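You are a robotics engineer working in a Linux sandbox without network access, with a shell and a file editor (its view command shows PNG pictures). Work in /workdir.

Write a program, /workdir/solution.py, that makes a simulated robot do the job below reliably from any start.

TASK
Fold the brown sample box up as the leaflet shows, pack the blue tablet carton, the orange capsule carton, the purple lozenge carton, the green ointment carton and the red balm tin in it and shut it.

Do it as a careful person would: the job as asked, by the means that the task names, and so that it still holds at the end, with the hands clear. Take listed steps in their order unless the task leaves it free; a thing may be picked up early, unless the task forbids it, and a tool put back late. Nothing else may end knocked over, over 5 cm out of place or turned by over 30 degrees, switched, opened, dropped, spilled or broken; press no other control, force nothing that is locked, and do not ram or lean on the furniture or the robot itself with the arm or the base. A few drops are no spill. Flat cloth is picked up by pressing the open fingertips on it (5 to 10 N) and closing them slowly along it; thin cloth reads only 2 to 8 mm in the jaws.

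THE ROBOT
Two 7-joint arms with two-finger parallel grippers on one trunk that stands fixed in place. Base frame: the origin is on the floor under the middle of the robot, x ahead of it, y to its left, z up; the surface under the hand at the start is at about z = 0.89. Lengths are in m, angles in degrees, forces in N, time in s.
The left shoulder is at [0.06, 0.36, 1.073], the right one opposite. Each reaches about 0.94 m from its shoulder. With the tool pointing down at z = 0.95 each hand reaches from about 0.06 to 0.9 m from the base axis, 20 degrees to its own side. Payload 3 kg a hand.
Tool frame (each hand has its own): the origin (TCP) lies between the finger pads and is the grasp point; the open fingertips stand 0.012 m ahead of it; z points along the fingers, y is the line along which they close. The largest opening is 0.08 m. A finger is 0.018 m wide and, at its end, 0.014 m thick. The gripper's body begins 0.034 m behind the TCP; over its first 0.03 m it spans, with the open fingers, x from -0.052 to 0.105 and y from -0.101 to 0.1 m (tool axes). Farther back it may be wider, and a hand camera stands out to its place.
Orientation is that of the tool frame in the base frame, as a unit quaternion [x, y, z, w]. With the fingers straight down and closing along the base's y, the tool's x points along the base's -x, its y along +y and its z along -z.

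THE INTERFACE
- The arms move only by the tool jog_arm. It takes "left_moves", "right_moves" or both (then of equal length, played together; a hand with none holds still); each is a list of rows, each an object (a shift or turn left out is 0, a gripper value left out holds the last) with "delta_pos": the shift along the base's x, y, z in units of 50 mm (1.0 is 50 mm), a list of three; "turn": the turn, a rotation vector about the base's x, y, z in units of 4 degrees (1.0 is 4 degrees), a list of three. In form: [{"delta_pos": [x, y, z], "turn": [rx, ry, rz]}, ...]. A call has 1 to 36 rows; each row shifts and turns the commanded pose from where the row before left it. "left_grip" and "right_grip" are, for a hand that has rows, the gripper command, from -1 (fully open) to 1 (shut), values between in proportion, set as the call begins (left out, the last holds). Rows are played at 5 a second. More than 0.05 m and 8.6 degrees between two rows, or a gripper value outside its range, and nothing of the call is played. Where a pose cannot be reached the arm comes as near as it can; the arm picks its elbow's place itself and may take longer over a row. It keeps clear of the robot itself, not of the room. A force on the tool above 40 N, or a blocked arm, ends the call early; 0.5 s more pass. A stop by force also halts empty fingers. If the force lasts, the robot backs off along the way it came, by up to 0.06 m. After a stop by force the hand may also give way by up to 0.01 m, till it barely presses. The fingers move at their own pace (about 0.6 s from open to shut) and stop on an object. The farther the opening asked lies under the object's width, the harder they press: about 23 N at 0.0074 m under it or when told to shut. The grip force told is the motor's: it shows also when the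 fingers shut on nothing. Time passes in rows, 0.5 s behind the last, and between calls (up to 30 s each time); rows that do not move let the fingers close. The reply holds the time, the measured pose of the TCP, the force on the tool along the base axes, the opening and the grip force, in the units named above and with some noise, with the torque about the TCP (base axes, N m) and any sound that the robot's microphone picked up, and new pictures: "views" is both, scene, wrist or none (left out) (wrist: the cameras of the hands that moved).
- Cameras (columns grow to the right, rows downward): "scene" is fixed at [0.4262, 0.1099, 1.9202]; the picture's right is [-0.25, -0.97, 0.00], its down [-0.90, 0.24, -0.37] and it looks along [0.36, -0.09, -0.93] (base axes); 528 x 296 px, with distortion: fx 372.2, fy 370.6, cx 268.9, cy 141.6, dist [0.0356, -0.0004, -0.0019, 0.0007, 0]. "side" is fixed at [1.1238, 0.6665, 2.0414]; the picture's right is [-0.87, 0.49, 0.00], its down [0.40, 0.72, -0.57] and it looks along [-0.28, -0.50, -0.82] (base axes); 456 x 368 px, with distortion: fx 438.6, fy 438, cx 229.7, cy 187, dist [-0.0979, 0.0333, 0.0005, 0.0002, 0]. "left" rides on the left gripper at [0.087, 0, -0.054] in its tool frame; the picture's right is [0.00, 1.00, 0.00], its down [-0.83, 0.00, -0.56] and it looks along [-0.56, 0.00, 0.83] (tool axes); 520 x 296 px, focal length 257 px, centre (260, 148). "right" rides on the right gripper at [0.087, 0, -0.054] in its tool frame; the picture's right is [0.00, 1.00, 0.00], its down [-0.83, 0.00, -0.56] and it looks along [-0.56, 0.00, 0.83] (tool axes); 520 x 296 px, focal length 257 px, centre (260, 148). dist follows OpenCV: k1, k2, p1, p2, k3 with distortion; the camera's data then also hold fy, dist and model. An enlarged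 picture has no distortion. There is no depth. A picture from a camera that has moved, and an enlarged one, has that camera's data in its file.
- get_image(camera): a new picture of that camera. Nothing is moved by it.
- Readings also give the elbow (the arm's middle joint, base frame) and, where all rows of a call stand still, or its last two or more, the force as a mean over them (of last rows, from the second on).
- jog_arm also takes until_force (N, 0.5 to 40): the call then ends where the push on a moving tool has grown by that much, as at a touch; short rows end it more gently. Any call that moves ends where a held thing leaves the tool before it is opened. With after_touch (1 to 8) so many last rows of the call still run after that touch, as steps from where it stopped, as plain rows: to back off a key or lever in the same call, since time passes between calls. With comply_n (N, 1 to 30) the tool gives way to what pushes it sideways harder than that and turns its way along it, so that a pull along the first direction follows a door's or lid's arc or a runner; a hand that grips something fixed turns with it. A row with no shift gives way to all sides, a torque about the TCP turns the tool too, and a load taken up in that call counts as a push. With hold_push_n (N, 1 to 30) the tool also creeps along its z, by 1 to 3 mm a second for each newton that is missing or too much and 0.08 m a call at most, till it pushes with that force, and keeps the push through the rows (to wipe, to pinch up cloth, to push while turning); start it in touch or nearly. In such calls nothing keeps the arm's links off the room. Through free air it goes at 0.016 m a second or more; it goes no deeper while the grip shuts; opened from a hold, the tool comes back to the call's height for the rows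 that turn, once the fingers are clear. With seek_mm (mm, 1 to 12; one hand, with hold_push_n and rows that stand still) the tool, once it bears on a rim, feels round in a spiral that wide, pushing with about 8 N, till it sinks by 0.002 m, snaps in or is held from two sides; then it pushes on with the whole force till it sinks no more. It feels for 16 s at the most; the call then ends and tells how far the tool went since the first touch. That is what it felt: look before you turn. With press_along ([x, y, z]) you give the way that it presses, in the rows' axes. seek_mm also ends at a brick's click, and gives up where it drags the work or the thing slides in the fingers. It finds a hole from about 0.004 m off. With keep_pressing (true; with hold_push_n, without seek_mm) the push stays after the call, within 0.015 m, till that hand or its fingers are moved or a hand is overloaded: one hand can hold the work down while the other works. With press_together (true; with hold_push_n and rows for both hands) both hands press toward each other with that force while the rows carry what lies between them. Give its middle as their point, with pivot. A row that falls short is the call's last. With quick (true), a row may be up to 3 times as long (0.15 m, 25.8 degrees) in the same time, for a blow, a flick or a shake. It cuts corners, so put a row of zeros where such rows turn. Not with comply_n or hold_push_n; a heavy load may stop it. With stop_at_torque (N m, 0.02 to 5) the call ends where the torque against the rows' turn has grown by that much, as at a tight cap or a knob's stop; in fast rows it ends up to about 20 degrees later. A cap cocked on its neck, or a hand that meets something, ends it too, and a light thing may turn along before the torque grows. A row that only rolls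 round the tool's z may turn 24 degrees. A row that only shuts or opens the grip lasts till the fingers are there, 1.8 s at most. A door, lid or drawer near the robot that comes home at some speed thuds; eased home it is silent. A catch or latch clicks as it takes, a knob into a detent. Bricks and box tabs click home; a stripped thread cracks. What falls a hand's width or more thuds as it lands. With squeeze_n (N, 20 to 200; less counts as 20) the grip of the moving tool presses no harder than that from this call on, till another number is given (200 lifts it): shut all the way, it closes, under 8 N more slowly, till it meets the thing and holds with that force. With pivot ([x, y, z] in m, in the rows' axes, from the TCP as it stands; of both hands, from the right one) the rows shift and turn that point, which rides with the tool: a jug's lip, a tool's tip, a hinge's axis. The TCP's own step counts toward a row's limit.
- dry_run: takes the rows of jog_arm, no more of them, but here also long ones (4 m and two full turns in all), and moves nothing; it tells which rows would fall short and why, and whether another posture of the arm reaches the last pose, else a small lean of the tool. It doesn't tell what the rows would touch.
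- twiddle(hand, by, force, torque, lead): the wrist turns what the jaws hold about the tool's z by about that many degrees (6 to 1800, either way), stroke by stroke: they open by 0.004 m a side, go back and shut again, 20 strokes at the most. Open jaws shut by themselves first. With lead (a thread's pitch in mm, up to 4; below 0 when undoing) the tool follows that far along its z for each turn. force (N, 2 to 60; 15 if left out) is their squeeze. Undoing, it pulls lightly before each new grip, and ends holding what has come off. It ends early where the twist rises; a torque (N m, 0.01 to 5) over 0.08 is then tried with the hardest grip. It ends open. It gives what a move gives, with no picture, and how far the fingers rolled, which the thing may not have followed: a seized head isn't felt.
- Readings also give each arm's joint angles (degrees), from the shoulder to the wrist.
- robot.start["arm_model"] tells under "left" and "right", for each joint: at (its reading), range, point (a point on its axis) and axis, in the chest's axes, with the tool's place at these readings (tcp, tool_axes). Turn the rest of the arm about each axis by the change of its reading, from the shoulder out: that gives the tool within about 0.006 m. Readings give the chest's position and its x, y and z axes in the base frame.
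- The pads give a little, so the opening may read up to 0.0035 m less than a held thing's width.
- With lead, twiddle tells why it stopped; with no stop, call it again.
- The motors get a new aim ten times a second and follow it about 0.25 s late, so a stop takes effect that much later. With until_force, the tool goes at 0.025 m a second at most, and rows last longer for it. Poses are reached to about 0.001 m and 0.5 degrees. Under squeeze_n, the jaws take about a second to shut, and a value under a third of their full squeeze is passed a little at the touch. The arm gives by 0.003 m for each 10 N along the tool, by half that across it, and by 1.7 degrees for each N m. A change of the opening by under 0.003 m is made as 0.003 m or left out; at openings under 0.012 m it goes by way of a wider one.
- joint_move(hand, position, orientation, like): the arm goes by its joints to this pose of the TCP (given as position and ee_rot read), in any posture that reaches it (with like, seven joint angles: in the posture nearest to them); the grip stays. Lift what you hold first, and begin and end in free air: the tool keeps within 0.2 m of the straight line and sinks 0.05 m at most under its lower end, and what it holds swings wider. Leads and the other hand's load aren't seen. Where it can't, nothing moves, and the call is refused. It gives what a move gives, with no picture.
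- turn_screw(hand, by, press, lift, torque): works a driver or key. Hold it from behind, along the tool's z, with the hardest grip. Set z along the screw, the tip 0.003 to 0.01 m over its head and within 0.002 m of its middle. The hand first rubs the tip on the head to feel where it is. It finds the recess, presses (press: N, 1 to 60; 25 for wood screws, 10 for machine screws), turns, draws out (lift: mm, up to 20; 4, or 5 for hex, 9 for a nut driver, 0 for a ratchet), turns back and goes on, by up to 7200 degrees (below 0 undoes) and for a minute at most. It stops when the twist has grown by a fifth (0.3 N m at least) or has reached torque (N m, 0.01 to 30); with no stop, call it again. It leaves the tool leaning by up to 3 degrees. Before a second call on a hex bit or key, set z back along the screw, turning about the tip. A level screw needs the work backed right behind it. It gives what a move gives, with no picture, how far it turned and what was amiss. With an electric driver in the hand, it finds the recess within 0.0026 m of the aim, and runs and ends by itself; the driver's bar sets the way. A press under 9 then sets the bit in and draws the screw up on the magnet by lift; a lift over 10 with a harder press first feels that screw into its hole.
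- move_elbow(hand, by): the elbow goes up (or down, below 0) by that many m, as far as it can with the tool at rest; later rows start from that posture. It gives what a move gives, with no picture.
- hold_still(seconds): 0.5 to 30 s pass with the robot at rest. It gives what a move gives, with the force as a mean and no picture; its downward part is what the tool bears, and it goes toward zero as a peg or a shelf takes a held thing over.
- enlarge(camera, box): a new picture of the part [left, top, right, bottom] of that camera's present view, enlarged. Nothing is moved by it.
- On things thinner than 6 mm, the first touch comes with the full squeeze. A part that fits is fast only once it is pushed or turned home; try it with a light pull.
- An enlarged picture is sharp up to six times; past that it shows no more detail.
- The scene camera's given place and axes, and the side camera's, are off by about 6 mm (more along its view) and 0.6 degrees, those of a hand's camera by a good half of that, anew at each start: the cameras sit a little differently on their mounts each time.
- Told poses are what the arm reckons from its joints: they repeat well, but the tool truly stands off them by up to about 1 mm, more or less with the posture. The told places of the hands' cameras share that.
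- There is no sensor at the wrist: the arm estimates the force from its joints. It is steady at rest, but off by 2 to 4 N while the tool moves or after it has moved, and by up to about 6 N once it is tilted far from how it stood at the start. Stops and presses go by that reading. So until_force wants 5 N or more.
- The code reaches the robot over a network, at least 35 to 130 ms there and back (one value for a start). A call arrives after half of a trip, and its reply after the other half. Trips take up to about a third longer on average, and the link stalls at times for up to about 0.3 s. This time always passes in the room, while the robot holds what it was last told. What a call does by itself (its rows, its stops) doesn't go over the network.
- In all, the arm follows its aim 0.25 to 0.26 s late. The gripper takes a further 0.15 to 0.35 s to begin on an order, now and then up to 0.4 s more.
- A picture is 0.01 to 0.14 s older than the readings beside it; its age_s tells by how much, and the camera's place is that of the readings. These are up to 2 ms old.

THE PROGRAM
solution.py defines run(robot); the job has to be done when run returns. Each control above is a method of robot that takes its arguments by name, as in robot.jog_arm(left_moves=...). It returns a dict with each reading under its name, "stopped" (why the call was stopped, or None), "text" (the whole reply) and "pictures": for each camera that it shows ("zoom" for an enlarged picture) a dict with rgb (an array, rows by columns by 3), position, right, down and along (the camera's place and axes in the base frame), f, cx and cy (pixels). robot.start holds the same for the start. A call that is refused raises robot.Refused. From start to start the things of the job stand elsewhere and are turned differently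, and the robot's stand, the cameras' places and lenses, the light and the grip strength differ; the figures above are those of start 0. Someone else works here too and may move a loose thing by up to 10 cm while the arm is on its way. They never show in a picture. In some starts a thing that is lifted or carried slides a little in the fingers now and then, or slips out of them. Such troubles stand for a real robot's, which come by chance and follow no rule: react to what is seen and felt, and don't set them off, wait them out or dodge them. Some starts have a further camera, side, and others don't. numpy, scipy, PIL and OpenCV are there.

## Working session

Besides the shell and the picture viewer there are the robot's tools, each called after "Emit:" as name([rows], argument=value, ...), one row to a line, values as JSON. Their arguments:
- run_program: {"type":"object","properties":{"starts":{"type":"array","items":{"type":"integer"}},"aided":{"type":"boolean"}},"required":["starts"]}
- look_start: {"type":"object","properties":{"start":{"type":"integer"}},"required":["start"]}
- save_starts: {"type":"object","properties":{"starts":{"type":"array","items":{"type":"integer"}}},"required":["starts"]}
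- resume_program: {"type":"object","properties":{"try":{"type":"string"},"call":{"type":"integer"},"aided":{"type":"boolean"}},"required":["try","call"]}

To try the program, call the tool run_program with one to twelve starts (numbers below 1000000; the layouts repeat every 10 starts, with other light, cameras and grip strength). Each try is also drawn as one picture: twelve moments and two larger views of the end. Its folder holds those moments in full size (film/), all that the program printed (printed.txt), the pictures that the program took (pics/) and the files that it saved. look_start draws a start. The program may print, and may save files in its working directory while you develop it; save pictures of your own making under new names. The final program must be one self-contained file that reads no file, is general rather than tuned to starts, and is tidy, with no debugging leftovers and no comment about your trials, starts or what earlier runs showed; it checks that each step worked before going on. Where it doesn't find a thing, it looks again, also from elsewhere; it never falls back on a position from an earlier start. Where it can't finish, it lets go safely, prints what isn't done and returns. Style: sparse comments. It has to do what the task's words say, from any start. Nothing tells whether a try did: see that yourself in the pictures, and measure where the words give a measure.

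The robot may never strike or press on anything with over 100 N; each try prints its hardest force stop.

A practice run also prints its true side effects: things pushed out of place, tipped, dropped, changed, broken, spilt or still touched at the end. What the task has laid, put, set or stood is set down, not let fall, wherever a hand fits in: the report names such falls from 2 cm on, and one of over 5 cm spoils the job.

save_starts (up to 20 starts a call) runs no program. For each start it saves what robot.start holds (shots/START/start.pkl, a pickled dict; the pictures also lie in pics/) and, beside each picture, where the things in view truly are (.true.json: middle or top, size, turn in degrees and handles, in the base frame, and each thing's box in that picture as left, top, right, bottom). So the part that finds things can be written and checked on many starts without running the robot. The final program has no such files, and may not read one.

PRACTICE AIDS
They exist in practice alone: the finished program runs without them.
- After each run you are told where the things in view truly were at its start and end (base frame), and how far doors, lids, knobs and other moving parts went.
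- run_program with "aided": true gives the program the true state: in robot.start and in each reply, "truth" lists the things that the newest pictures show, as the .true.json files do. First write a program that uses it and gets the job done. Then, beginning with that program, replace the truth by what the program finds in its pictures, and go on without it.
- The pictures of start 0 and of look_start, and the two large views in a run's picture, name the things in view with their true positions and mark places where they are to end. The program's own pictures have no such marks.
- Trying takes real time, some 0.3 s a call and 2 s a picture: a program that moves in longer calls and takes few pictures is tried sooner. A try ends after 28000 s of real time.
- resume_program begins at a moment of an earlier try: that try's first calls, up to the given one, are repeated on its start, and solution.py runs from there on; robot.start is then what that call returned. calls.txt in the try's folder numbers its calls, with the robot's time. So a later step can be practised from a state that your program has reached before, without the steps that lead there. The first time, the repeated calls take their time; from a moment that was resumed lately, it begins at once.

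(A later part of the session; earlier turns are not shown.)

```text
truly, at the start (base frame, m): brown sample box middle [0.668, 0.011, 0.891], turned 13.0 degrees; blue tablet carton middle [0.707, -0.325, 0.903], turned -88.0 degrees; brown sample box inside top [0.668, 0.013, 0.893], turned 13.0 degrees; orange capsule carton middle [0.782, -0.322, 0.903], turned -88.0 degrees; purple lozenge carton middle [0.915, 0.278, 0.903], turned -165.0 degrees; green ointment carton middle [0.937, 0.196, 0.904], turned -165.0 degrees; red balm tin middle [0.857, -0.319, 0.903], turned -88.0 degrees; brown sample box lid middle [0.626, 0.197, 0.891], turned to -0.0 degrees (shut 90.0, open 0.0); brown sample box back wall middle [0.646, 0.107, 0.891], turned to -0.0 degrees (shut 90.0, open 0.0); brown sample box left lid wing middle [0.518, 0.175, 0.891], turned to 0.0 degrees (shut 90.0, open 0.0); brown sample box lid flap middle [0.606, 0.283, 0.891], turned to 0.0 degrees (shut 90.0, open 0.0); brown sample box left back ear middle [0.53, 0.079, 0.891], turned to 0.0 degrees (shut 90.0, open 0.0); brown sample box right lid wing middle [0.732, 0.224, 0.891], turned to 0.0 degrees (shut 90.0, open 0.0); brown sample box left front ear middle [0.574, -0.113, 0.891], turned to -0.0 degrees (shut 90.0, open 0.0); brown sample box right back ear middle [0.763, 0.133, 0.891], turned to 0.0 degrees (shut 90.0, open 0.0); brown sample box left side middle [0.551, -0.016, 0.891], turned to 0.0 degrees (shut 90.0, open 0.0)
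truly, at the end (base frame, m): brown sample box middle [0.62, 0.038, 0.891], turned 0.0 degrees; blue tablet carton middle [0.557, 0.068, 0.902], turned -90.0 degrees; brown sample box inside top [0.62, 0.04, 0.893], turned 0.0 degrees; orange capsule carton middle [0.602, 0.069, 0.902], turned -90.0 degrees; purple lozenge carton middle [0.667, 0.084, 0.902], turned 180.0 degrees; green ointment carton middle [0.591, 0.002, 0.903], turned -180.0 degrees; red balm tin middle [0.667, 0.032, 0.902], turned -88.0 degrees; brown sample box wall top middle [0.619, -0.033, 0.939], turned to 85.8 degrees (shut 90.0, open 0.0); brown sample box front wall middle [0.619, -0.036, 0.915], turned to 89.4 degrees (shut 90.0, open 0.0); brown sample box lid flap middle [0.619, -0.025, 0.92], turned to 87.4 degrees (shut 90.0, open 0.0); brown sample box inner wall middle [0.619, -0.029, 0.916], turned to 93.3 degrees (shut 90.0, open 0.0); brown sample box right front ear middle [0.687, -0.033, 0.915], turned to 89.6 degrees (shut 90.0, open 0.0); brown sample box left front ear middle [0.552, -0.032, 0.915], turned to 89.6 degrees (shut 90.0, open 0.0); brown sample box lid middle [0.62, 0.045, 0.939], turned to 92.2 degrees (shut 90.0, open 0.0); brown sample box right lid wing middle [0.711, 0.042, 0.921], turned to 91.4 degrees (shut 90.0, open 0.0); brown sample box left lid wing middle [0.528, 0.043, 0.921], turned to 90.9 degrees (shut 90.0, open 0.0)
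truly, parts that move: brown sample box lid turns from 90 (shut) to 0 (open) degrees: -0 at the start, -0.2 to 92.2 on the way, 92.2 at the end; brown sample box back wall turns from 90 (shut) to 0 (open) degrees: -0 at the start, -0.5 to 90.5 on the way, 87.6 at the end; brown sample box left lid wing turns from 90 (shut) to 0 (open) degrees: 0 at the start, 0 to 154.2 on the way, 90.9 at the end; brown sample box lid flap turns from 90 (shut) to 0 (open) degrees: 0 at the start, 0 to 124.2 on the way, 87.4 at the end; brown sample box left back ear turns from 90 (shut) to 0 (open) degrees: 0 at the start, -6.8 to 142.7 on the way, 89.4 at the end; brown sample box right lid wing turns from 90 (shut) to 0 (open) degrees: 0 at the start, 0 to 154.8 on the way, 91.4 at the end; brown sample box left front ear turns from 90 (shut) to 0 (open) degrees: -0 at the start, -6.7 to 143.9 on the way, 89.6 at the end; brown sample box right back ear turns from 90 (shut) to 0 (open) degrees: 0 at the start, -5.9 to 143 on the way, 89.4 at the end
Trying again: stopped in row 1 (right hand): the force on the tool passed its limit at 40 N (the readings are from after the stop); the commanded pose is now the measured one
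Trying again: stopped in row 1 (right hand): the force on the tool passed its limit at 40 N (the readings are from after the stop); the commanded pose is now the measured one
Trying again: stopped in row 1 (right hand): the force on the tool passed its limit at 40 N (the readings are from after the stop); the commanded pose is now the measured one
The box is folded, packed and shut.

start 237: the program ran to its end; ended at 1319 s after 573 calls; force stops 0; side effects: none; picture: runs/072_start237/film.png
truly, at the start (base frame, m): brown sample box middle [0.67, -0.039, 0.891], turned -13.0 degrees; blue tablet carton middle [0.643, -0.346, 0.903], turned -79.0 degrees; brown sample box inside top [0.671, -0.038, 0.893], turned -13.0 degrees; orange capsule carton middle [0.716, -0.332, 0.903], turned -79.0 degrees; purple lozenge carton middle [0.979, 0.236, 0.903], turned 159.0 degrees; green ointment carton middle [0.948, 0.157, 0.904], turned 159.0 degrees; red balm tin middle [0.79, -0.318, 0.903], turned -79.0 degrees; brown sample box left lid wing middle [0.608, 0.174, 0.891], turned to 0.0 degrees (shut 90.0, open 0.0); brown sample box left back ear middle [0.576, 0.083, 0.891], turned to 0.0 degrees (shut 90.0, open 0.0); brown sample box inner wall middle [0.636, -0.186, 0.891], turned to -0.0 degrees (shut 90.0, open 0.0); brown sample box lid middle [0.714, 0.146, 0.891], turned to -0.0 degrees (shut 90.0, open 0.0); brown sample box wall top middle [0.642, -0.161, 0.891], turned to -0.0 degrees (shut 90.0, open 0.0); brown sample box back wall middle [0.693, 0.056, 0.891], turned to -0.0 degrees (shut 90.0, open 0.0); steel sample tray middle [0.716, -0.332, 0.896], turned -79.0 degrees; brown sample box front wall middle [0.648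, -0.135, 0.891], turned to -0.0 degrees (shut 90.0, open 0.0); brown sample box lid flap middle [0.735, 0.231, 0.891], turned to 0.0 degrees (shut 90.0, open 0.0)
truly, at the end (base frame, m): brown sample box middle [0.62, 0.039, 0.891], turned 0.0 degrees; blue tablet carton middle [0.558, 0.07, 0.902], turned -90.0 degrees; brown sample box inside top [0.62, 0.041, 0.893], turned 0.0 degrees; orange capsule carton middle [0.602, 0.069, 0.902], turned -90.0 degrees; purple lozenge carton middle [0.665, 0.084, 0.902], turned 180.0 degrees; green ointment carton middle [0.591, 0.002, 0.903], turned -180.0 degrees; red balm tin middle [0.667, 0.032, 0.902], turned -80.0 degrees; brown sample box wall top middle [0.62, -0.032, 0.939], turned to 87.2 degrees (shut 90.0, open 0.0); brown sample box front wall middle [0.62, -0.035, 0.915], turned to 89.4 degrees (shut 90.0, open 0.0); brown sample box inner wall middle [0.62, -0.028, 0.916], turned to 91.9 degrees (shut 90.0, open 0.0); brown sample box lid flap middle [0.62, -0.024, 0.916], turned to 86.7 degrees (shut 90.0, open 0.0); brown sample box left front ear middle [0.553, -0.031, 0.915], turned to 89.6 degrees (shut 90.0, open 0.0); brown sample box lid middle [0.62, 0.046, 0.937], turned to 93.1 degrees (shut 90.0, open 0.0); brown sample box left lid wing middle [0.529, 0.043, 0.919], turned to 92.0 degrees (shut 90.0, open 0.0); brown sample box right lid wing middle [0.713, 0.043, 0.919], turned to 89.9 degrees (shut 90.0, open 0.0); brown sample box left side middle [0.524, 0.04, 0.915], turned to 89.3 degrees (shut 90.0, open 0.0)
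truly, parts that move: brown sample box left lid wing turns from 90 (shut) to 0 (open) degrees: 0 at the start, 0 to 156.1 on the way, 92 at the end; brown sample box left back ear turns from 90 (shut) to 0 (open) degrees: 0 at the start, -6.4 to 141.6 on the way, 89.4 at the end; brown sample box inner wall turns from 90 (shut) to 0 (open) degrees: -0 at the start, -0 to 108.5 on the way, 91.9 at the end; brown sample box lid turns from 90 (shut) to 0 (open) degrees: -0 at the start, -0.2 to 93.1 on the way, 93.1 at the end; brown sample box wall top turns from 90 (shut) to 0 (open) degrees: -0 at the start, -0.2 to 98 on the way, 87.2 at the end; brown sample box back wall turns from 90 (shut) to 0 (open) degrees: -0 at the start, -2.2 to 90.5 on the way, 88.1 at the end; brown sample box front wall turns from 90 (shut) to 0 (open) degrees: -0 at the start, -0.3 to 90.7 on the way, 89.4 at the end; brown sample box lid flap turns from 90 (shut) to 0 (open) degrees: 0 at the start, 0 to 112.6 on the way, 86.7 at the end
Trying again: stopped in row 15 (left hand): the held thing left the tool; the commanded pose is now the measured one
The box is folded, packed and shut.

start 267: the program ran to its end; ended at 1321 s after 578 calls; force stops 0; side effects: none; picture: runs/072_start267/film.png
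truly, at the start (base frame, m): brown sample box middle [0.67, -0.04, 0.891], turned -13.0 degrees; blue tablet carton middle [0.643, -0.347, 0.903], turned -79.0 degrees; brown sample box inside top [0.671, -0.038, 0.893], turned -13.0 degrees; orange capsule carton middle [0.716, -0.332, 0.903], turned -79.0 degrees; purple lozenge carton middle [0.979, 0.235, 0.903], turned 159.0 degrees; green ointment carton middle [0.948, 0.156, 0.904], turned 159.0 degrees; red balm tin middle [0.79, -0.318, 0.903], turned -79.0 degrees; brown sample box left front ear middle [0.531, -0.109, 0.891], turned to -0.0 degrees (shut 90.0, open 0.0); brown sample box inner wall middle [0.635, -0.187, 0.891], turned to -0.0 degrees (shut 90.0, open 0.0); brown sample box wall top middle [0.642, -0.161, 0.891], turned to -0.0 degrees (shut 90.0, open 0.0); brown sample box left lid wing middle [0.608, 0.174, 0.891], turned to 0.0 degrees (shut 90.0, open 0.0); brown sample box front wall middle [0.648, -0.135, 0.891], turned to -0.0 degrees (shut 90.0, open 0.0); brown sample box left back ear middle [0.576, 0.083, 0.891], turned to 0.0 degrees (shut 90.0, open 0.0); brown sample box left side middle [0.553, -0.012, 0.891], turned to 0.0 degrees (shut 90.0, open 0.0); steel sample tray middle [0.716, -0.332, 0.896], turned -79.0 degrees; brown sample box lid middle [0.714, 0.145, 0.891], turned to -0.0 degrees (shut 90.0, open 0.0)
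truly, at the end (base frame, m): brown sample box middle [0.622, 0.039, 0.891], turned -1.0 degrees; blue tablet carton middle [0.558, 0.072, 0.902], turned -91.0 degrees; brown sample box inside top [0.622, 0.041, 0.893], turned -1.0 degrees; orange capsule carton middle [0.603, 0.071, 0.902], turned -91.0 degrees; purple lozenge carton middle [0.664, 0.087, 0.902], turned -180.0 degrees; green ointment carton middle [0.592, 0.004, 0.903], turned 180.0 degrees; red balm tin middle [0.668, 0.033, 0.902], turned -80.0 degrees; brown sample box wall top middle [0.621, -0.032, 0.939], turned to 86.4 degrees (shut 90.0, open 0.0); brown sample box front wall middle [0.621, -0.035, 0.915], turned to 89.4 degrees (shut 90.0, open 0.0); brown sample box lid flap middle [0.621, -0.024, 0.919], turned to 87.7 degrees (shut 90.0, open 0.0); brown sample box inner wall middle [0.621, -0.028, 0.916], turned to 92.7 degrees (shut 90.0, open 0.0); brown sample box left front ear middle [0.554, -0.031, 0.915], turned to 89.6 degrees (shut 90.0, open 0.0); brown sample box right front ear middle [0.689, -0.033, 0.915], turned to 89.6 degrees (shut 90.0, open 0.0); brown sample box lid middle [0.622, 0.046, 0.939], turned to 92.0 degrees (shut 90.0, open 0.0); brown sample box left lid wing middle [0.53, 0.044, 0.921], turned to 90.9 degrees (shut 90.0, open 0.0); brown sample box right lid wing middle [0.714, 0.042, 0.921], turned to 89.7 degrees (shut 90.0, open 0.0)
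truly, parts that move: brown sample box left front ear turns from 90 (shut) to 0 (open) degrees: -0 at the start, -7.3 to 143.6 on the way, 89.6 at the end; brown sample box inner wall turns from 90 (shut) to 0 (open) degrees: -0 at the start, -0 to 108.6 on the way, 92.7 at the end; brown sample box wall top turns from 90 (shut) to 0 (open) degrees: -0 at the start, -0.3 to 98 on the way, 86.4 at the end; brown sample box left lid wing turns from 90 (shut) to 0 (open) degrees: 0 at the start, 0 to 154.2 on the way, 90.9 at the end; brown sample box front wall turns from 90 (shut) to 0 (open) degrees: -0 at the start, -0.2 to 90.8 on the way, 89.4 at the end; brown sample box left back ear turns from 90 (shut) to 0 (open) degrees: 0 at the start, -7.6 to 143.5 on the way, 89.4 at the end; brown sample box left side turns from 90 (shut) to 0 (open) degrees: 0 at the start, 0 to 139.6 on the way, 89.1 at the end; brown sample box lid turns from 90 (shut) to 0 (open) degrees: -0 at the start, -0.2 to 92 on the way, 92 at the end
Trying again: the purple lozenge carton is not between the fingers
The box is folded, packed and shut.

start 244: the program ran to its end; ended at 1268 s after 569 calls; force stops 1, the hardest at 40 N; side effects: none; picture: runs/072_start244/film.png
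truly, at the start (base frame, m): brown sample box middle [0.714, -0.027, 0.891], turned 11.0 degrees; blue tablet carton middle [0.614, -0.345, 0.903], turned -86.0 degrees; brown sample box inside top [0.714, -0.025, 0.893], turned 11.0 degrees; orange capsule carton middle [0.689, -0.34, 0.903], turned -86.0 degrees; purple lozenge carton middle [0.937, 0.291, 0.903], turned -156.0 degrees; green ointment carton middle [0.971, 0.213, 0.904], turned -156.0 degrees; red balm tin middle [0.764, -0.335, 0.903], turned -86.0 degrees; steel sample tray middle [0.689, -0.34, 0.896], turned -86.0 degrees; brown sample box lid middle [0.679, 0.16, 0.891], turned to -0.0 degrees (shut 90.0, open 0.0); brown sample box left lid wing middle [0.57, 0.143, 0.891], turned to 0.0 degrees (shut 90.0, open 0.0); brown sample box lid flap middle [0.662, 0.247, 0.891], turned to 0.0 degrees (shut 90.0, open 0.0); brown sample box left front ear middle [0.614, -0.147, 0.891], turned to -0.0 degrees (shut 90.0, open 0.0); brown sample box back wall middle [0.696, 0.07, 0.891], turned to -0.0 degrees (shut 90.0, open 0.0); brown sample box left back ear middle [0.578, 0.047, 0.891], turned to 0.0 degrees (shut 90.0, open 0.0); brown sample box right lid wing middle [0.786, 0.184, 0.891], turned to 0.0 degrees (shut 90.0, open 0.0); brown sample box right back ear middle [0.814, 0.091, 0.891], turned to 0.0 degrees (shut 90.0, open 0.0)
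truly, at the end (base frame, m): brown sample box middle [0.618, 0.039, 0.891], turned 1.0 degrees; blue tablet carton middle [0.555, 0.07, 0.902], turned -89.0 degrees; brown sample box inside top [0.618, 0.041, 0.893], turned 1.0 degrees; orange capsule carton middle [0.599, 0.072, 0.902], turned -90.0 degrees; purple lozenge carton middle [0.661, 0.087, 0.902], turned -179.0 degrees; green ointment carton middle [0.589, 0.004, 0.903], turned -179.0 degrees; red balm tin middle [0.664, 0.034, 0.902], turned -86.0 degrees; brown sample box wall top middle [0.619, -0.032, 0.939], turned to 86.5 degrees (shut 90.0, open 0.0); brown sample box front wall middle [0.619, -0.035, 0.915], turned to 89.4 degrees (shut 90.0, open 0.0); brown sample box lid flap middle [0.619, -0.024, 0.921], turned to 88.2 degrees (shut 90.0, open 0.0); brown sample box inner wall middle [0.619, -0.028, 0.916], turned to 92.6 degrees (shut 90.0, open 0.0); brown sample box left front ear middle [0.551, -0.033, 0.915], turned to 89.6 degrees (shut 90.0, open 0.0); brown sample box right front ear middle [0.686, -0.031, 0.915], turned to 89.6 degrees (shut 90.0, open 0.0); brown sample box lid middle [0.618, 0.046, 0.939], turned to 91.4 degrees (shut 90.0, open 0.0); brown sample box left lid wing middle [0.527, 0.042, 0.921], turned to 91.8 degrees (shut 90.0, open 0.0); brown sample box right lid wing middle [0.71, 0.043, 0.921], turned to 90.6 degrees (shut 90.0, open 0.0)
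truly, parts that move: brown sample box lid turns from 90 (shut) to 0 (open) degrees: -0 at the start, -0.2 to 91.4 on the way, 91.4 at the end; brown sample box left lid wing turns from 90 (shut) to 0 (open) degrees: 0 at the start, 0 to 155.2 on the way, 91.8 at the end; brown sample box lid flap turns from 90 (shut) to 0 (open) degrees: 0 at the start, 0 to 117.5 on the way, 88.2 at the end; brown sample box left front ear turns from 90 (shut) to 0 (open) degrees: -0 at the start, -6 to 144.1 on the way, 89.6 at the end; brown sample box back wall turns from 90 (shut) to 0 (open) degrees: -0 at the start, -1.6 to 90.5 on the way, 87.9 at the end; brown sample box left back ear turns from 90 (shut) to 0 (open) degrees: 0 at the start, -6.2 to 142.8 on the way, 89.4 at the end; brown sample box right lid wing turns from 90 (shut) to 0 (open) degrees: 0 at the start, 0 to 153 on the way, 90.6 at the end; brown sample box right back ear turns from 90 (shut) to 0 (open) degrees: 0 at the start, -5.1 to 144 on the way, 89.4 at the end
Trying again: stopped in row 1 (left hand): the force on the tool passed its limit at 40 N (the readings are from after the stop); the commanded pose is now the measured one
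The box is folded, packed and shut.
```

```bash
cd /workdir && cut -c1-220 runs/072_start266/log.txt | head -220
```

```text
1 t=5 park:213<calibrate:794 | L [  0.8 312.9 223. ] F[ 1 -2  1] o79.9 g0 | R [  -0.1 -186.7  223.5] F[-2 -1 -3] o79.9 g0 J [ -4  18 -10  98  58  88  62] [  1  14   0 102  61  76  67] jog_arm
2 t=0 calibrate:794<lay_out:1442 PIC left 
3 t=0 calibrate:794<lay_out:1442 PIC right 
4 t=11 calibrate:796<lay_out:1442 | L [-20.  232.5 157.2] F[0 0 0] o79.9 g0 | R [ -19.7 -108.2  157.8] F[ 0  0 -1] o79.9 g0
5 t=0 calibrate:796<lay_out:1442 PIC left 
6 t=0 calibrate:796<lay_out:1442 PIC right 
CAL [(array([1.068, 0.985, 0.947]), array([-3.89,  3.47, -0.77,  0.51, -0.25,  0.61])), (array([1.088, 0.981, 0.931]), array([ 3.65, -0.31,  3.54, -0.13,  0.51,  0.25]))]
LOOK [0.6779 0.0042] 17.4 true at None 
   SIGHT blue False False False []
7 t=14 find:836<lay_out:1446 | R [-179.4 -284.2  223.1] F[ 0  0 -1] o79.9 g0
8 t=0 find:836<lay_out:1446 PIC right 
   SIGHT blue True (array([ 0.607, -0.305]), -108, 4) None [0.33, 0.87, 0.8, 1.0, 0.31, 0.87, 0.8, 1.03]
   SIGHT orange True (array([ 0.677, -0.329]), -109, 4) None [0.15, 0.11, 0.09, 0.11, 0.39, 0.91, 0.42, 1.07, 0.21, 0.79, 0.76, 1.0]
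   SIGHT red True (array([ 0.748, -0.353]), -90, 4) None [1.16, 0.92]
   SIGHT purple False False False []
9 t=18 find:836<lay_out:1446 | L [164.1 174.7 223.3] F[-1  0  1] o79.9 g0
10 t=0 find:836<lay_out:1446 PIC left 
   SIGHT purple True (array([0.935, 0.244]), -10, 4) None [0.72, 0.32, 0.69, 0.65, 0.72, 0.27, 0.77, 0.32]
   SIGHT green True (array([0.922, 0.161]), -9, 4) None [0.84, 0.6, 0.85, 0.74, 0.28, 0.04, 0.39, 0.0, 0.29, -0.01, 0.45, 0.26]
11 t=27 hover:1349<locate:1364 | L [277.4 173.5  83.1] F[0 0 1] o54.0 g0
12 t=0 hover:1350<locate:1364 PIC left 
   SIGHT purple True (array([0.937, 0.246]), -9, 4) None [0.95, 0.65, 0.95, 0.65, 0.58, 0.33, 0.58, 0.33]
13 t=29 step_over:1369<take:1374 | L [279.1 174.4  81.7] F[-1 -1  1] o54.0 g0
14 t=30 take:1375<bring_near:1426 | L [291.6 167.5  39.6] F[-1  0  2] o54.0 g0
15 t=32 take:1376<bring_near:1426 | L [298.4 164.2  25.2] F[ 0 -2  1] o54.0 g0
##### Trying again: the purple lozenge carton is not between the fingers
16 t=33 back_off:870<lay_out:1449 | L [297.  165.1  26. ] F[ 1 -1 -2] o64.1 g0
17 t=36 back_off:872<lay_out:1449 | L [275.6 176.2 105.8] F[ 0  0 -2] o64.1 g0
18 t=37 back_off:870<lay_out:1449 | R [-178.8 -283.9  224.9] F[ 0  1 -1] o79.9 g0
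19 t=45 park:213<look:780 | L [ 59.3 281.9 204.4] F[ 0  0 -1] o79.9 g0 | R [   4.5 -188.5  224.2] F[ 0 -1 -3] o79.9 g0 J [-25   7  19 112  47  69   1] [ 4 25 -3 87 62 78 71] jog_arm
20 t=48 park:213<look:780 | L [ -3.9 313.5 222.3] F[ 2 -2 -2] o79.9 g0 | R [   4.3 -188.4  224.3] F[-1 -1 -3] o79.9 g0 J [-27   0  14 119  56  84  58] [ 4 25 -3 87 62 78 71] jog_arm
21 t=49 park:223<look:780 | L [ -3.  311.9 223.7] F[ 1 -1 -2] o79.9 g0 | R [   4.4 -188.4  224.3] F[-1  0 -3] o79.9 g0 J [-27   0  14 120  56  84  58] [ 4 25 -3 87 62 78 71] joint_move
22 t=0 look:780<lay_out:1449 PIC left 
23 t=0 look:780<lay_out:1449 PIC right 
   settle 0.92
LOOK [0.6779 0.0039] 17.5 true at None 
24 t=58 inspect:848<locate:1361 | L [137.2 221.8 161.8] F[0 0 0] o79.9 g0
25 t=60 inspect:848<locate:1361 | L [169.1 201.8 141.5] F[0 0 0] o79.9 g0
26 t=0 inspect:848<locate:1361 PIC left 
27 t=65 inspect:848<locate:1361 | L [170.5 199.1 139.5] F[-1 -1  2] o79.9 g0
28 t=0 inspect:848<locate:1361 PIC left 
29 t=69 inspect:848<locate:1361 | L [169.9 201.6 140.3] F[ 0 -1  1] o79.9 g0
30 t=0 inspect:848<locate:1361 PIC left 
   POSED purple 0.15 [319.2 183.7  10.2] x [-0.9   0.44 -0.01] z [-0.02 -0.01  1.  ] TRUE None
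   LAID purple [0.927 0.275] -8 level 1.2 pitch 0 [66. 38. 18.] upset False
31 t=79 hover:1349<locate:1364 | L [283.  200.4  81.6] F[0 0 0] o54.0 g0
32 t=0 hover:1350<locate:1364 PIC left 
   SIGHT purple True (array([0.925, 0.276]), -9, np.float64(1.189379549415852)) None [1.1, 0.8, 1.1, 0.8, 0.85, 0.54, 0.85, 0.54]
33 t=81 step_over:1369<take:1374 | L [282.6 203.8  78.3] F[ 0 -1 -2] o54.0 g0
34 t=82 take:1375<bring_near:1426 | L [291.8 197.6  35.7] F[0 0 0] o54.0 g0
35 t=84 take:1376<bring_near:1426 | L [296.9 195.3  11. ] F[-1 -1 -1] o54.0 g0
36 t=85 take:1377<bring_near:1426 | L [297.4 195.   10.9] F[-1 -1 -1] o37.4 g24
37 t=87 take:1381<bring_near:1426 | L [294.1 196.8  35.9] F[-2  0 -2] o37.4 g24
38 t=89 carry:1401<bring_near:1427 | L [280.7 296.3  34.7] F[ 0 -1 -1] o12.2 g0
   ! stopped in row 7 (left hand): the held thing left the tool; the commanded pose is now the measured one
##### Trying again: stopped in row 7 (left hand): the held thing left the tool; the commanded pose is now the measured one
39 t=90 back_off:870<lay_out:1449 | L [280.8 296.2  36.3] F[ 0 -1 -1] o22.0 g0
40 t=93 back_off:872<lay_out:1449 | L [264.3 303.6 118.9] F[-1 -1 -1] o22.0 g0
41 t=94 back_off:870<lay_out:1449 | R [   4.2 -187.9  226.3] F[-1  0 -3] o79.9 g0
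42 t=102 park:213<look:780 | L [ 47.  311.2 207.7] F[ 2 -1  1] o79.6 g0 | R [   2.6 -188.2  223.8] F[-1 -1 -2] o79.9 g0 J [-32   6  23 113  47  75  11] [ 4 25 -3 88 62 78 71] jog_arm
43 t=104 park:213<look:780 | L [ -2.2 313.5 223.1] F[0 1 1] o79.6 g0 | R [   2.6 -188.2  223.8] F[-1 -1 -3] o79.9 g0 J [-33   0  20 120  56  84  58] [ 4 25 -3 88 62 78 71] jog_arm
44 t=106 park:223<look:780 | L [ -3.  312.1 223.8] F[0 1 0] o79.6 g0 | R [   2.6 -188.2  223.8] F[-1 -1 -3] o79.9 g0 J [-33   0  20 120  56  84  58] [ 4 25 -3 88 62 78 71] joint_move
45 t=0 look:780<lay_out:1449 PIC left 
46 t=0 look:780<lay_out:1449 PIC right 
   settle 0.91
LOOK [0.6781 0.0039] 17.4 true at None 
47 t=115 inspect:848<locate:1361 | L [166.7 315.  162.9] F[ 0  1 -1] o79.6 g0
48 t=117 inspect:848<locate:1361 | L [204.9 316.7 141.2] F[ 0 -1  0] o79.6 g0
49 t=0 inspect:848<locate:1361 PIC left 
50 t=121 inspect:848<locate:1361 | L [207.1 317.6 140.3] F[ 0 -1  0] o79.6 g0
51 t=0 inspect:848<locate:1361 PIC left 
52 t=126 inspect:848<locate:1361 | L [207.1 317.  140. ] F[ 0 -1  1] o79.6 g0
53 t=0 inspect:848<locate:1361 PIC left 
   POSED purple 0.18 [292.9 254.9  14.6] x [ 0.31 -0.95  0.01] z [-0.35 -0.11  0.93] TRUE None
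   LAID purple [0.881 0.335] -54 level 4.0 pitch 0 [66. 38. 18.] upset True
54 t=137 step_over:1369<take:1374 | L [277.1 279.  105.8] F[-1 -2  1] o53.6 g0
55 t=139 step_over:1369<take:1374 | L [285.1 274.2 101.1] F[ 0 -2 -1] o53.6 g0
   ! left hand out of reach, approached as far as the arm can: row 5 (row 5: joint 7 at its end (1 is at the shoulder); short by 0.003 m and 7.0 degrees)
##### Trying again: the arm does not reach that far
56 t=140 back_off:870<lay_out:1449 | L [284.1 274.  102.8] F[ 1 -1 -2] o63.7 g0
57 t=142 back_off:872<lay_out:1449 | L [282.6 279.2 126.7] F[-1 -1 -2] o63.7 g0
   ! left hand out of reach, approached as far as the arm can: row 4 (row 4: joint 7 at its end (1 is at the shoulder); short by 0.007 m and 0.0 degrees)
58 t=143 back_off:870<lay_out:1449 | L [282.6 279.1 128.4] F[-1 -1 -2] o73.8 g0
59 t=144 back_off:872<lay_out:1449 | L [280.5 282.4 145.7] F[-2 -1 -1] o73.8 g0
   ! left hand out of reach, approached as far as the arm can: row 3 (row 3: joint 7 at its end (1 is at the shoulder); short by 0.006 m and 0.0 degrees)
60 t=146 back_off:870<lay_out:1449 | L [280.8 282.6 147.1] F[-2 -1 -1] o79.6 g0
61 t=147 back_off:872<lay_out:1449 | L [279.7 287.4 159.9] F[-3 -1 -1] o79.6 g0
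   ! left hand out of reach, approached as far as the arm can: row 3 (row 3: joint 7 at its end (1 is at the shoulder); short by 0.009 m and 0.0 degrees)
62 t=148 back_off:870<lay_out:1449 | R [   2.7 -188.4  225.8] F[ 0 -1 -3] o79.9 g0
63 t=156 park:213<look:780 | L [ 67.4 306.7 205.2] F[2 1 0] o79.6 g0 | R [   2.7 -188.6  223.7] F[-1 -2 -2] o79.9 g0 J [-78  74  99 109 -33  68  35] [ 4 25 -3 87 61 78 71] jog_arm
64 t=159 park:213<look:780 | L [ -4.6 313.9 222. ] F[2 0 2] o79.6 g0 | R [   2.8 -188.6  223.7] F[-1 -2 -2] o79.9 g0 J [-93  62  99 124  -4  59 100] [ 4 25 -3 87 61 78 71] jog_arm
65 t=164 park:223<look:780 | L [ -3.4 312.6 224. ] F[ 0 -2  1] o79.6 g0 | R [   3.2 -188.5  223.4] F[-1 -1 -3] o79.9 g0 J [-19   0   6 119  56  84  58] [ 4 25 -3 87 61 78 71] joint_move
66 t=0 look:780<lay_out:1449 PIC left 
67 t=0 look:780<lay_out:1449 PIC right 
   settle 0.91
LOOK [0.678  0.0039] 17.4 true at None 
68 t=172 inspect:848<locate:1361 | L [158.9 287.7 162.5] F[-1 -1 -1] o79.6 g0
69 t=175 inspect:848<locate:1361 | L [195.9 283.2 141.6] F[ 1  0 -1] o79.6 g0
70 t=0 inspect:848<locate:1361 PIC left 
71 t=179 inspect:848<locate:1361 | L [196.3 285.1 139.9] F[-1 -1 -1] o79.6 g0
72 t=0 inspect:848<locate:1361 PIC left 
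73 t=183 inspect:848<locate:1361 | L [196.2 284.7 139.6] F[1 0 1] o79.6 g0
74 t=0 inspect:848<locate:1361 PIC left 
   POSED purple 0.18 [292.9 255.6  16.2] x [ 0.33 -0.94  0.02] z [-0.45 -0.14  0.88] TRUE None
   LAID purple [0.881 0.336] -53 level 4.0 pitch 0 [66. 38. 18.] upset True
75 t=195 step_over:1369<take:1374 | L [275.7 275.8 104.4] F[ 0 -1  0] o53.6 g0
76 t=197 step_over:1369<take:1374 | L [285.9 275.9 100.7] F[-1 -3  1] o53.6 g0
   ! left hand out of reach, approached as far as the arm can: row 5 (row 5: joint 7 at its end (1 is at the shoulder); short by 0.002 m and 6.0 degrees)
##### Trying again: the arm does not reach that far
77 t=198 back_off:870<lay_out:1449 | L [285.2 274.9 102.7] F[-1 -2  0] o63.7 g0
78 t=201 back_off:872<lay_out:1449 | L [279.6 288.3 163.2] F[ 0 -2 -2] o63.7 g0
   ! left hand out of reach, approached as far as the arm can: row 8 (row 8: joint 7 at its end (1 is at the shoulder); short by 0.005 m and 0.0 degrees)
79 t=202 back_off:870<lay_out:1449 | L [279.9 288.1 165.2] F[ 0 -2 -3] o73.8 g0
80 t=204 back_off:872<lay_out:1449 | L [276.4 294.3 189.3] F[ 0 -2  0] o73.8 g0
   ! left hand out of reach, approached as far as the arm can: row 4 (row 4: joint 7 at its end (1 is at the shoulder); short by 0.004 m and 0.0 degrees)
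81 t=205 back_off:870<lay_out:1449 | L [276.7 294.6 191.2] F[ 0 -2 -1] o79.6 g0
82 t=207 back_off:870<lay_out:1449 | R [   3.2 -188.3  225.5] F[-1 -1 -3] o79.9 g0
83 t=214 park:213<look:780 | L [ 69.1 305.5 215.8] F[ 0 -1  0] o79.6 g0 | R [   3.2 -188.7  223.6] F[-1  0 -2] o79.9 g0 J [-78  77 101 108 -36  70  37] [ 4 25 -3 88 62 78 70] jog_arm
84 t=218 park:213<look:780 | L [ -1.7 309.5 225. ] F[ 1 -2  0] o79.6 g0 | R [   3.2 -188.4  223.7] F[-1 -1 -3] o79.9 g0 J [-92  64 100 124  -7  59 102] [ 4 25 -3 88 62 78 70] jog_arm
85 t=222 park:223<look:780 | L [ -2.7 312.2 224.1] F[ 0 -2  0] o79.6 g0 | R [   3.2 -188.4  223.6] F[ 0 -1 -3] o79.9 g0 J [-15   0   2 120  56  84  58] [ 4 25 -3 88 62 78 70] joint_move
86 t=0 look:780<lay_out:1449 PIC left 
87 t=0 look:780<lay_out:1449 PIC right 
   settle 0.91
LOOK [0.6783 0.0039] 17.5 true at None 
88 t=230 inspect:848<locate:1361 | L [158.6 291.  161.8] F[-1 -3  0] o79.6 g0
89 t=233 inspect:848<locate:1361 | L [195.9 287.  141.2] F[0 0 0] o79.6 g0
90 t=0 inspect:848<locate:1361 PIC left 
91 t=237 inspect:848<locate:1361 | L [197.5 285.6 140.2] F[ 1 -1 -2] o79.6 g0
92 t=0 inspect:848<locate:1361 PIC left 
93 t=241 inspect:848<locate:1361 | L [196.  285.8 139.4] F[ 0 -1  0] o79.6 g0
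94 t=0 inspect:848<locate:1361 PIC left 
   POSED purple 0.18 [292.  254.9  16.1] x [ 0.34 -0.94  0.01] z [-0.42 -0.14  0.89] TRUE None
   LAID purple [0.88  0.335] -52 level 4.0 pitch 0 [66. 38. 18.] upset True
95 t=253 step_over:1369<take:1374 | L [274.9 273.3 105. ] F[ 0 -1  0] o53.6 g0
96 t=255 step_over:1369<take:1374 | L [284.2 273.  101. ] F[-1 -2 -1] o53.6 g0
   ! left hand out of reach, approached as far as the arm can: row 5 (row 5: joint 7 at its end (1 is at the shoulder); short by 0.002 m and 6.0 degrees)
##### Trying again: the arm does not reach that far
97 t=257 back_off:870<lay_out:1449 | L [284.4 272.7 103.2] F[-1 -1 -2] o63.7 g0
98 t=259 back_off:872<lay_out:1449 | L [277.9 287.5 172.7] F[ 1 -3 -1] o63.7 g0
   ! left hand out of reach, approached as far as the arm can: row 9 (row 9: joint 7 at its end (1 is at the shoulder); short by 0.004 m and 0.0 degrees)
99 t=260 back_off:870<lay_out:1449 | L [277.6 287.2 175.1] F[ 0 -2 -2] o73.8 g0
100 t=262 back_off:872<lay_out:1449 | L [276.2 290.4 185.3] F[ 0 -2 -2] o73.8 g0
   ! left hand out of reach, approached as far as the arm can: row 2 (row 2: joint 7 at its end (1 is at the shoulder); short by 0.004 m and 0.0 degrees)
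101 t=263 back_off:870<lay_out:1449 | L [276.1 290.  186.8] F[ 0 -2 -2] o79.6 g0
102 t=264 back_off:872<lay_out:1449 | L [275.3 291.7 195.5] F[ 0 -3 -3] o79.6 g0
   ! left hand out of reach, approached as far as the arm can: row 2 (row 2: joint 7 at its end (1 is at the shoulder); short by 0.005 m and 0.0 degrees)
103 t=266 back_off:870<lay_out:1449 | R [   2.5 -188.3  226.1] F[-1 -1 -4] o79.9 g0
104 t=273 park:213<look:780 | L [ 69.2 306.8 216.3] F[ 0 -1 -1] o79.6 g0 | R [   3.  -188.   223.7] F[-2 -1 -4] o79.9 g0 J [-77  78 102 108 -36  71  38] [ 4 25 -3 88 61 78 71] jog_arm
105 t=277 park:213<look:780 | L [ -1.4 312.1 224.3] F[ 0 -1  2] o79.6 g0 | R [   3.  -188.1  223.7] F[-1 -1 -3] o79.9 g0 J [-92  65 100 124  -7  59 103] [ 4 25 -3 88 61 78 71] jog_arm
106 t=281 park:223<look:780 | L [ -3.2 312.5 223.9] F[ 1 -1  1] o79.6 g0 | R [   2.9 -187.9  223.8] F[-1 -1 -4] o79.9 g0 J [ -8   0  -5 120  56  84  58] [ 3 25 -3 87 61 78 71] joint_move
107 t=0 look:780<lay_out:1449 PIC left 
108 t=0 look:780<lay_out:1449 PIC right 
   settle 0.92
LOOK [0.6782 0.0039] 17.4 true at None 
109 t=289 inspect:848<locate:1361 | L [158.  288.1 162.2] F[-1  0 -2] o79.6 g0
110 t=292 inspect:848<locate:1361 | L [194.9 283.1 141.6] F[0 0 0] o79.6 g0
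111 t=0 inspect:848<locate:1361 PIC left 
112 t=296 inspect:848<locate:1361 | L [195.  284.4 140.1] F[-1  1 -1] o79.6 g0
113 t=0 inspect:848<locate:1361 PIC left 
114 t=300 inspect:848<locate:1361 | L [197.3 285.6 139.6] F[ 0  0 -1] o79.6 g0
115 t=0 inspect:848<locate:1361 PIC left 
   POSED purple 0.18 [292.7 254.9  15.7] x [ 0.35 -0.94  0.  ] z [-0.44 -0.16  0.89] TRUE None
   LAID purple [0.881 0.335] -52 level 4.0 pitch 0 [66. 38. 18.] upset True
116 t=313 step_over:1369<take:1374 | L [276.2 273.7 104.1] F[ 0  0 -1] o53.6 g0
117 t=314 step_over:1369<take:1374 | L [286.  272.3 100.5] F[-1 -1 -1] o53.6 g0
   ! left hand out of reach, approached as far as the arm can: row 5 (row 5: joint 7 at its end (1 is at the shoulder); short by 0.002 m and 5.0 degrees)
##### Trying again: the arm does not reach that far
118 t=316 back_off:870<lay_out:1449 | L [286.  272.2 102.8] F[-1 -2 -2] o63.7 g0
119 t=318 back_off:872<lay_out:1449 | L [280.4 285.4 162.4] F[ 0 -1 -2] o63.7 g0
   ! left hand out of reach, approached as far as the arm can: row 8 (row 8: joint 7 at its end (1 is at the shoulder); short by 0.005 m and 0.0 degrees)
120 t=320 back_off:870<lay_out:1449 | L [280.7 285.2 164.8] F[-1 -1 -2] o73.8 g0
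121 t=321 back_off:872<lay_out:1449 | L [277.3 291.  188.4] F[-1 -2 -2] o73.8 g0
   ! left hand out of reach, approached as far as the arm can: row 4 (row 4: joint 7 at its end (1 is at the shoulder); short by 0.005 m and 0.0 degrees)
122 t=322 back_off:870<lay_out:1449 | L [277.4 290.8 190. ] F[-1 -2 -2] o79.6 g0
123 t=324 back_off:870<lay_out:1449 | R [   3.3 -188.2  225.3] F[-1 -1 -4] o79.9 g0
124 t=332 park:213<look:780 | L [ 67.4 306.  214.4] F[ 2 -2  1] o79.6 g0 | R [   3.  -188.7  223.7] F[-1 -1 -4] o79.9 g0 J [-78  75 100 109 -33  69  36] [ 3 25 -2 88 61 78 71] jog_arm
125 t=335 park:213<look:780 | L [ -4.3 311.4 224.2] F[ 1 -1  0] o79.6 g0 | R [   2.8 -188.6  224. ] F[-1 -1 -2] o79.9 g0 J [-92  63 100 124  -6  58 102] [ 3 25 -2 88 61 78 71] jog_arm
126 t=339 park:223<look:780 | L [ -3.1 312.1 223.4] F[ 0  0 -1] o79.6 g0 | R [   3.1 -188.6  223.8] F[ 0 -1 -3] o79.9 g0 J [-11   0  -2 120  56  84  58] [ 3 25 -2 88 61 78 71] joint_move
127 t=0 look:780<lay_out:1449 PIC left 
128 t=0 look:780<lay_out:1449 PIC right 
   settle 0.91
LOOK [0.6781 0.0039] 17.4 true at None 
129 t=347 inspect:848<locate:1361 | L [159.6 292.  162.2] F[-1 -1 -1] o79.6 g0
130 t=350 inspect:848<locate:1361 | L [196.5 287.5 141.3] F[-1 -1  0] o79.6 g0
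131 t=0 inspect:848<locate:1361 PIC left 
132 t=354 inspect:848<locate:1361 | L [196.1 285.6 139.5] F[ 1  0 -1] o79.6 g0
133 t=0 inspect:848<locate:1361 PIC left 
134 t=358 inspect:848<locate:1361 | L [196.1 285.2 140.2] F[ 0 -1  0] o79.6 g0
135 t=0 inspect:848<locate:1361 PIC left 
   POSED purple 0.18 [292.8 255.2  15.9] x [ 0.33 -0.94  0.01] z [-0.44 -0.14  0.89] TRUE None
   LAID purple [0.881 0.335] -53 level 4.0 pitch 0 [66. 38. 18.] upset True
136 t=370 step_over:1369<take:1374 | L [274.2 273.3 102.7] F[0 0 0] o53.6 g0
137 t=372 step_over:1369<take:1374 | L [284.1 271.8  97.7] F[ 3  0 -2] o53.6 g0
   ! left hand out of reach, approached as far as the arm can: row 5 (row 5: joint 7 at its end (1 is at the shoulder); short by 0.002 m and 6.0 degrees)
##### Trying again: the arm does not reach that far
138 t=374 back_off:870<lay_out:1449 | L [284.  271.8  99.5] F[ 2  1 -2] o63.7 g0
139 t=376 back_off:872<lay_out:1449 | L [278.7 287.  163.6] F[ 0 -1 -3] o63.7 g0
   ! left hand out of reach, approached as far as the arm can: row 9 (row 9: joint 7 at its end (1 is at the shoulder); short by 0.01 m and 0.0 degrees)
140 t=378 back_off:870<lay_out:1449 | L [278.8 287.1 165.9] F[ 1 -1 -3] o73.8 g0
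141 t=379 back_off:872<lay_out:1449 | L [277.8 289.1 177. ] F[ 0  0 -2] o73.8 g0
   ! left hand out of reach, approached as far as the arm can: row 2 (row 2: joint 7 at its end (1 is at the shoulder); short by 0.003 m and 0.0 degrees)
142 t=380 back_off:870<lay_out:1449 | L [277.4 289.4 178.5] F[ 0  0 -2] o79.6 g0
143 t=381 back_off:872<lay_out:1449 | L [275.8 291.6 187.4] F[ 1  0 -3] o79.6 g0
   ! left hand out of reach, approached as far as the arm can: row 2 (row 2: joint 7 at its end (1 is at the shoulder); short by 0.005 m and 0.0 degrees)
144 t=382 back_off:870<lay_out:1449 | R [   2.8 -188.7  225.3] F[-1 -1 -2] o79.9 g0
145 t=390 park:213<look:780 | L [ 66.6 307.2 215.4] F[ 2  0 -1] o79.6 g0 | R [   2.9 -188.1  223.8] F[-1  0 -2] o79.9 g0 J [-78  76 101 108 -35  70  37] [ 3 25 -2 88 61 78 71] jog_arm
146 t=394 park:213<look:780 | L [ -4.6 312.5 225.7] F[ 1 -1  0] o79.6 g0 | R [   2.9 -188.2  223.8] F[-1 -1 -3] o79.9 g0 J [-93  63 100 124  -5  59 101] [ 3 25 -2 88 61 78 71] jog_arm
147 t=398 park:223<look:780 | L [ -3.1 312.3 223.1] F[ 0 -2  1] o79.6 g0 | R [   3.  -187.8  223.8] F[-1  0 -3] o79.9 g0 J [-14   0   1 120  56  84  58] [ 3 25 -2 88 61 78 71] joint_move
148 t=0 look:780<lay_out:1449 PIC left 
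149 t=0 look:780<lay_out:1449 PIC right 
   settle 0.91
LOOK [0.6781 0.0039] 17.4 true at None 
150 t=400 back_off:870<run:1541 | L [ -3.5 312.2 225.7] F[ 1 -1  1] o79.6 g0
151 t=401 back_off:870<run:1541 | R [   3.1 -187.6  225.8] F[-1  0 -3] o79.9 g0
##### Stopped: it did not work in 7 tries. Not done: finding the things, the side walls, the ears, the front wall, the back wall, the lid's flap and wings, packing, shutting the lid.
```

```bash
cd /workdir && for r in runs/072_start*; do echo "== $r"; grep -B4 -A1 'passed its limit' $r/log.txt | grep -v '#####' | cut -c1-230; done
```

```text
== runs/072_start225
== runs/072_start236
== runs/072_start237
== runs/072_start243
299 t=680 fold_panel:1009<crease:1024 | L [-94.9 223.7  16. ] F[-1  0 -2] o80.1 g0
300 t=681 fold_panel:1014<crease:1024 | L [-96.7 222.4   3.2] F[-1  0  0] o80.1 g0
301 t=683 fold_panel:1015<crease:1024 | L [-83.1 222.1  21. ] F[-7 -1  0] o80.1 g0
302 t=684 fold_panel:1014<crease:1024 | L [-86.5 222.4  19.2] F[-1  0  2] o80.1 g0
   ! stopped in row 3 (right hand): the force on the tool passed its limit at 40 N (the readings are from after the stop); the commanded pose is now the measured one
303 t=686 back_off:870<crease:1024 | L [-86.3 222.5  21. ] F[0 1 2] o80.1 g0
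== runs/072_start244
146 t=333 press:917<hold:929 | L [ -0.1 174.4   8.8] F[-3 -2 21] o70.0 g0
147 t=335 hold:930<turn_ears:1040 | R [ -96.4 -111.9   79.9] F[-1 -2  3] o43.9 g0
148 t=336 turn_ears:1043<fold_ears:1060 | R [ -96.7 -111.6   22.4] F[-2 -1  2] o43.9 g0
149 t=337 pinch:937<turn_ears:1044 | R [ -95.7 -111.9   21.8] F[-3 -1  1] o2.7 g42
   ! stopped in row 1 (left hand): the force on the tool passed its limit at 40 N (the readings are from after the stop); the commanded pose is now the measured one
150 t=339 back_off:870<fold_ears:1060 | L [  0.4 174.2  11. ] F[-1 -1 -1] o79.9 g0
== runs/072_start251
== runs/072_start266
== runs/072_start267
== runs/072_start279
== runs/072_start280
288 t=649 press:913<fold_panel:998 | L [-97.  223.3   8.4] F[0 0 1] o80.0 g0
289 t=650 press:915<fold_panel:998 | L [-97.  223.7   0.6] F[-3  3 15] o79.4 g0
290 t=651 press:917<fold_panel:998 | L [-96.9 223.4   0. ] F[-4  3 22] o79.3 g0
291 t=652 fold_panel:999<crease:1024 | L [-93.5 224.2   0.8] F[-2  2  4] o72.2 g0
   ! stopped in row 1 (left hand): the force on the tool passed its limit at 40 N (the readings are from after the stop); the commanded pose is now the measured one
292 t=653 back_off:870<crease:1024 | L [-93.2 223.8   1.9] F[-1  0  0] o80.0 g0
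== runs/072_start291
59 t=115 press:913<fold_panel:998 | R [-108.3   12.6    8.1] F[ 3 -1 -2] o80.0 g0
60 t=116 press:915<fold_panel:998 | R [-109.    11.5    2. ] F[-5 -6 15] o79.8 g0
61 t=117 press:917<fold_panel:998 | R [-109.    11.5    2. ] F[-6 -7 17] o79.8 g0
62 t=118 fold_panel:999<crease:1024 | R [-106.8   11.3    2.4] F[-4 -2  2] o62.0 g0
   ! stopped in row 1 (right hand): the force on the tool passed its limit at 40 N (the readings are from after the stop); the commanded pose is now the measured one
63 t=119 back_off:870<crease:1024 | L [ 26.2 108.3   8.1] F[2 1 0] o79.8 g0
--
77 t=147 press:913<fold_panel:998 | R [-108.6   12.1    8.1] F[ 1  1 -1] o79.8 g0
78 t=149 press:915<fold_panel:998 | R [-108.4   12.2    2.1] F[ 0 -2 14] o79.3 g0
79 t=150 press:917<fold_panel:998 | R [-108.4   12.2    2. ] F[-1 -2 18] o79.3 g0
80 t=150 fold_panel:999<crease:1024 | R [-106.5   12.     2.3] F[-4 -4  3] o62.3 g0
   ! stopped in row 1 (right hand): the force on the tool passed its limit at 40 N (the readings are from after the stop); the commanded pose is now the measured one
81 t=152 back_off:870<crease:1024 | L [ 26.2 108.2   8.3] F[2 0 1] o79.7 g0
--
95 t=180 press:913<fold_panel:998 | R [-108.1   12.2    8. ] F[ 2 -2  1] o79.6 g0
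96 t=182 press:915<fold_panel:998 | R [-108.3   11.6    2. ] F[-1 -2 17] o79.8 g1
97 t=182 press:917<fold_panel:998 | R [-108.3   11.6    1.9] F[-2 -2 21] o79.8 g1
98 t=183 fold_panel:999<crease:1024 | R [-106.    11.6    2.5] F[ 0 -2 -1] o70.2 g2
   ! stopped in row 1 (right hand): the force on the tool passed its limit at 40 N (the readings are from after the stop); the commanded pose is now the measured one
99 t=185 back_off:870<crease:1024 | L [ 25.5 108.5   8.3] F[ 0 -1  1] o79.6 g0
== runs/072_start293
58 t=120 press:917<fold_panel:998 | R [-107.    12.7    2. ] F[-3 -4 20] o79.8 g0
59 t=122 fold_panel:999<crease:1024 | R [-108.3   13.2    2.2] F[-10  -8  22] o67.7 g18
60 t=123 fold_panel:1000<crease:1024 | R [-108.6   13.1    2.1] F[-10  -8  21] o67.0 g16
61 t=125 fold_panel:1007<crease:1024 | R [-108.2   13.7   11.9] F[0 1 1] o58.5 g0
   ! stopped in row 5 (right hand): the force on the tool passed its limit at 40 N (the readings are from after the stop); the commanded pose is now the measured one
62 t=126 back_off:870<crease:1024 | L [ 26.  109.4   7.7] F[1 2 0] o80.0 g0
--
78 t=158 press:917<fold_panel:998 | R [-107.2   11.4    2.1] F[-2 -6 21] o79.2 g0
79 t=159 fold_panel:999<crease:1024 | R [-108.4   11.8    2.2] F[-12  -6  22] o66.6 g13
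80 t=160 fold_panel:1000<crease:1024 | R [-108.4   11.8    2.1] F[-10  -6  22] o66.6 g16
81 t=162 fold_panel:1007<crease:1024 | R [-107.8   12.4   10.5] F[ 0 -2 -1] o55.0 g0
   ! stopped in row 5 (left hand): the force on the tool passed its limit at 40 N (the readings are from after the stop); the commanded pose is now the measured one
82 t=163 back_off:870<crease:1024 | L [ 26.2 108.9   7.7] F[1 2 0] o79.8 g0
```

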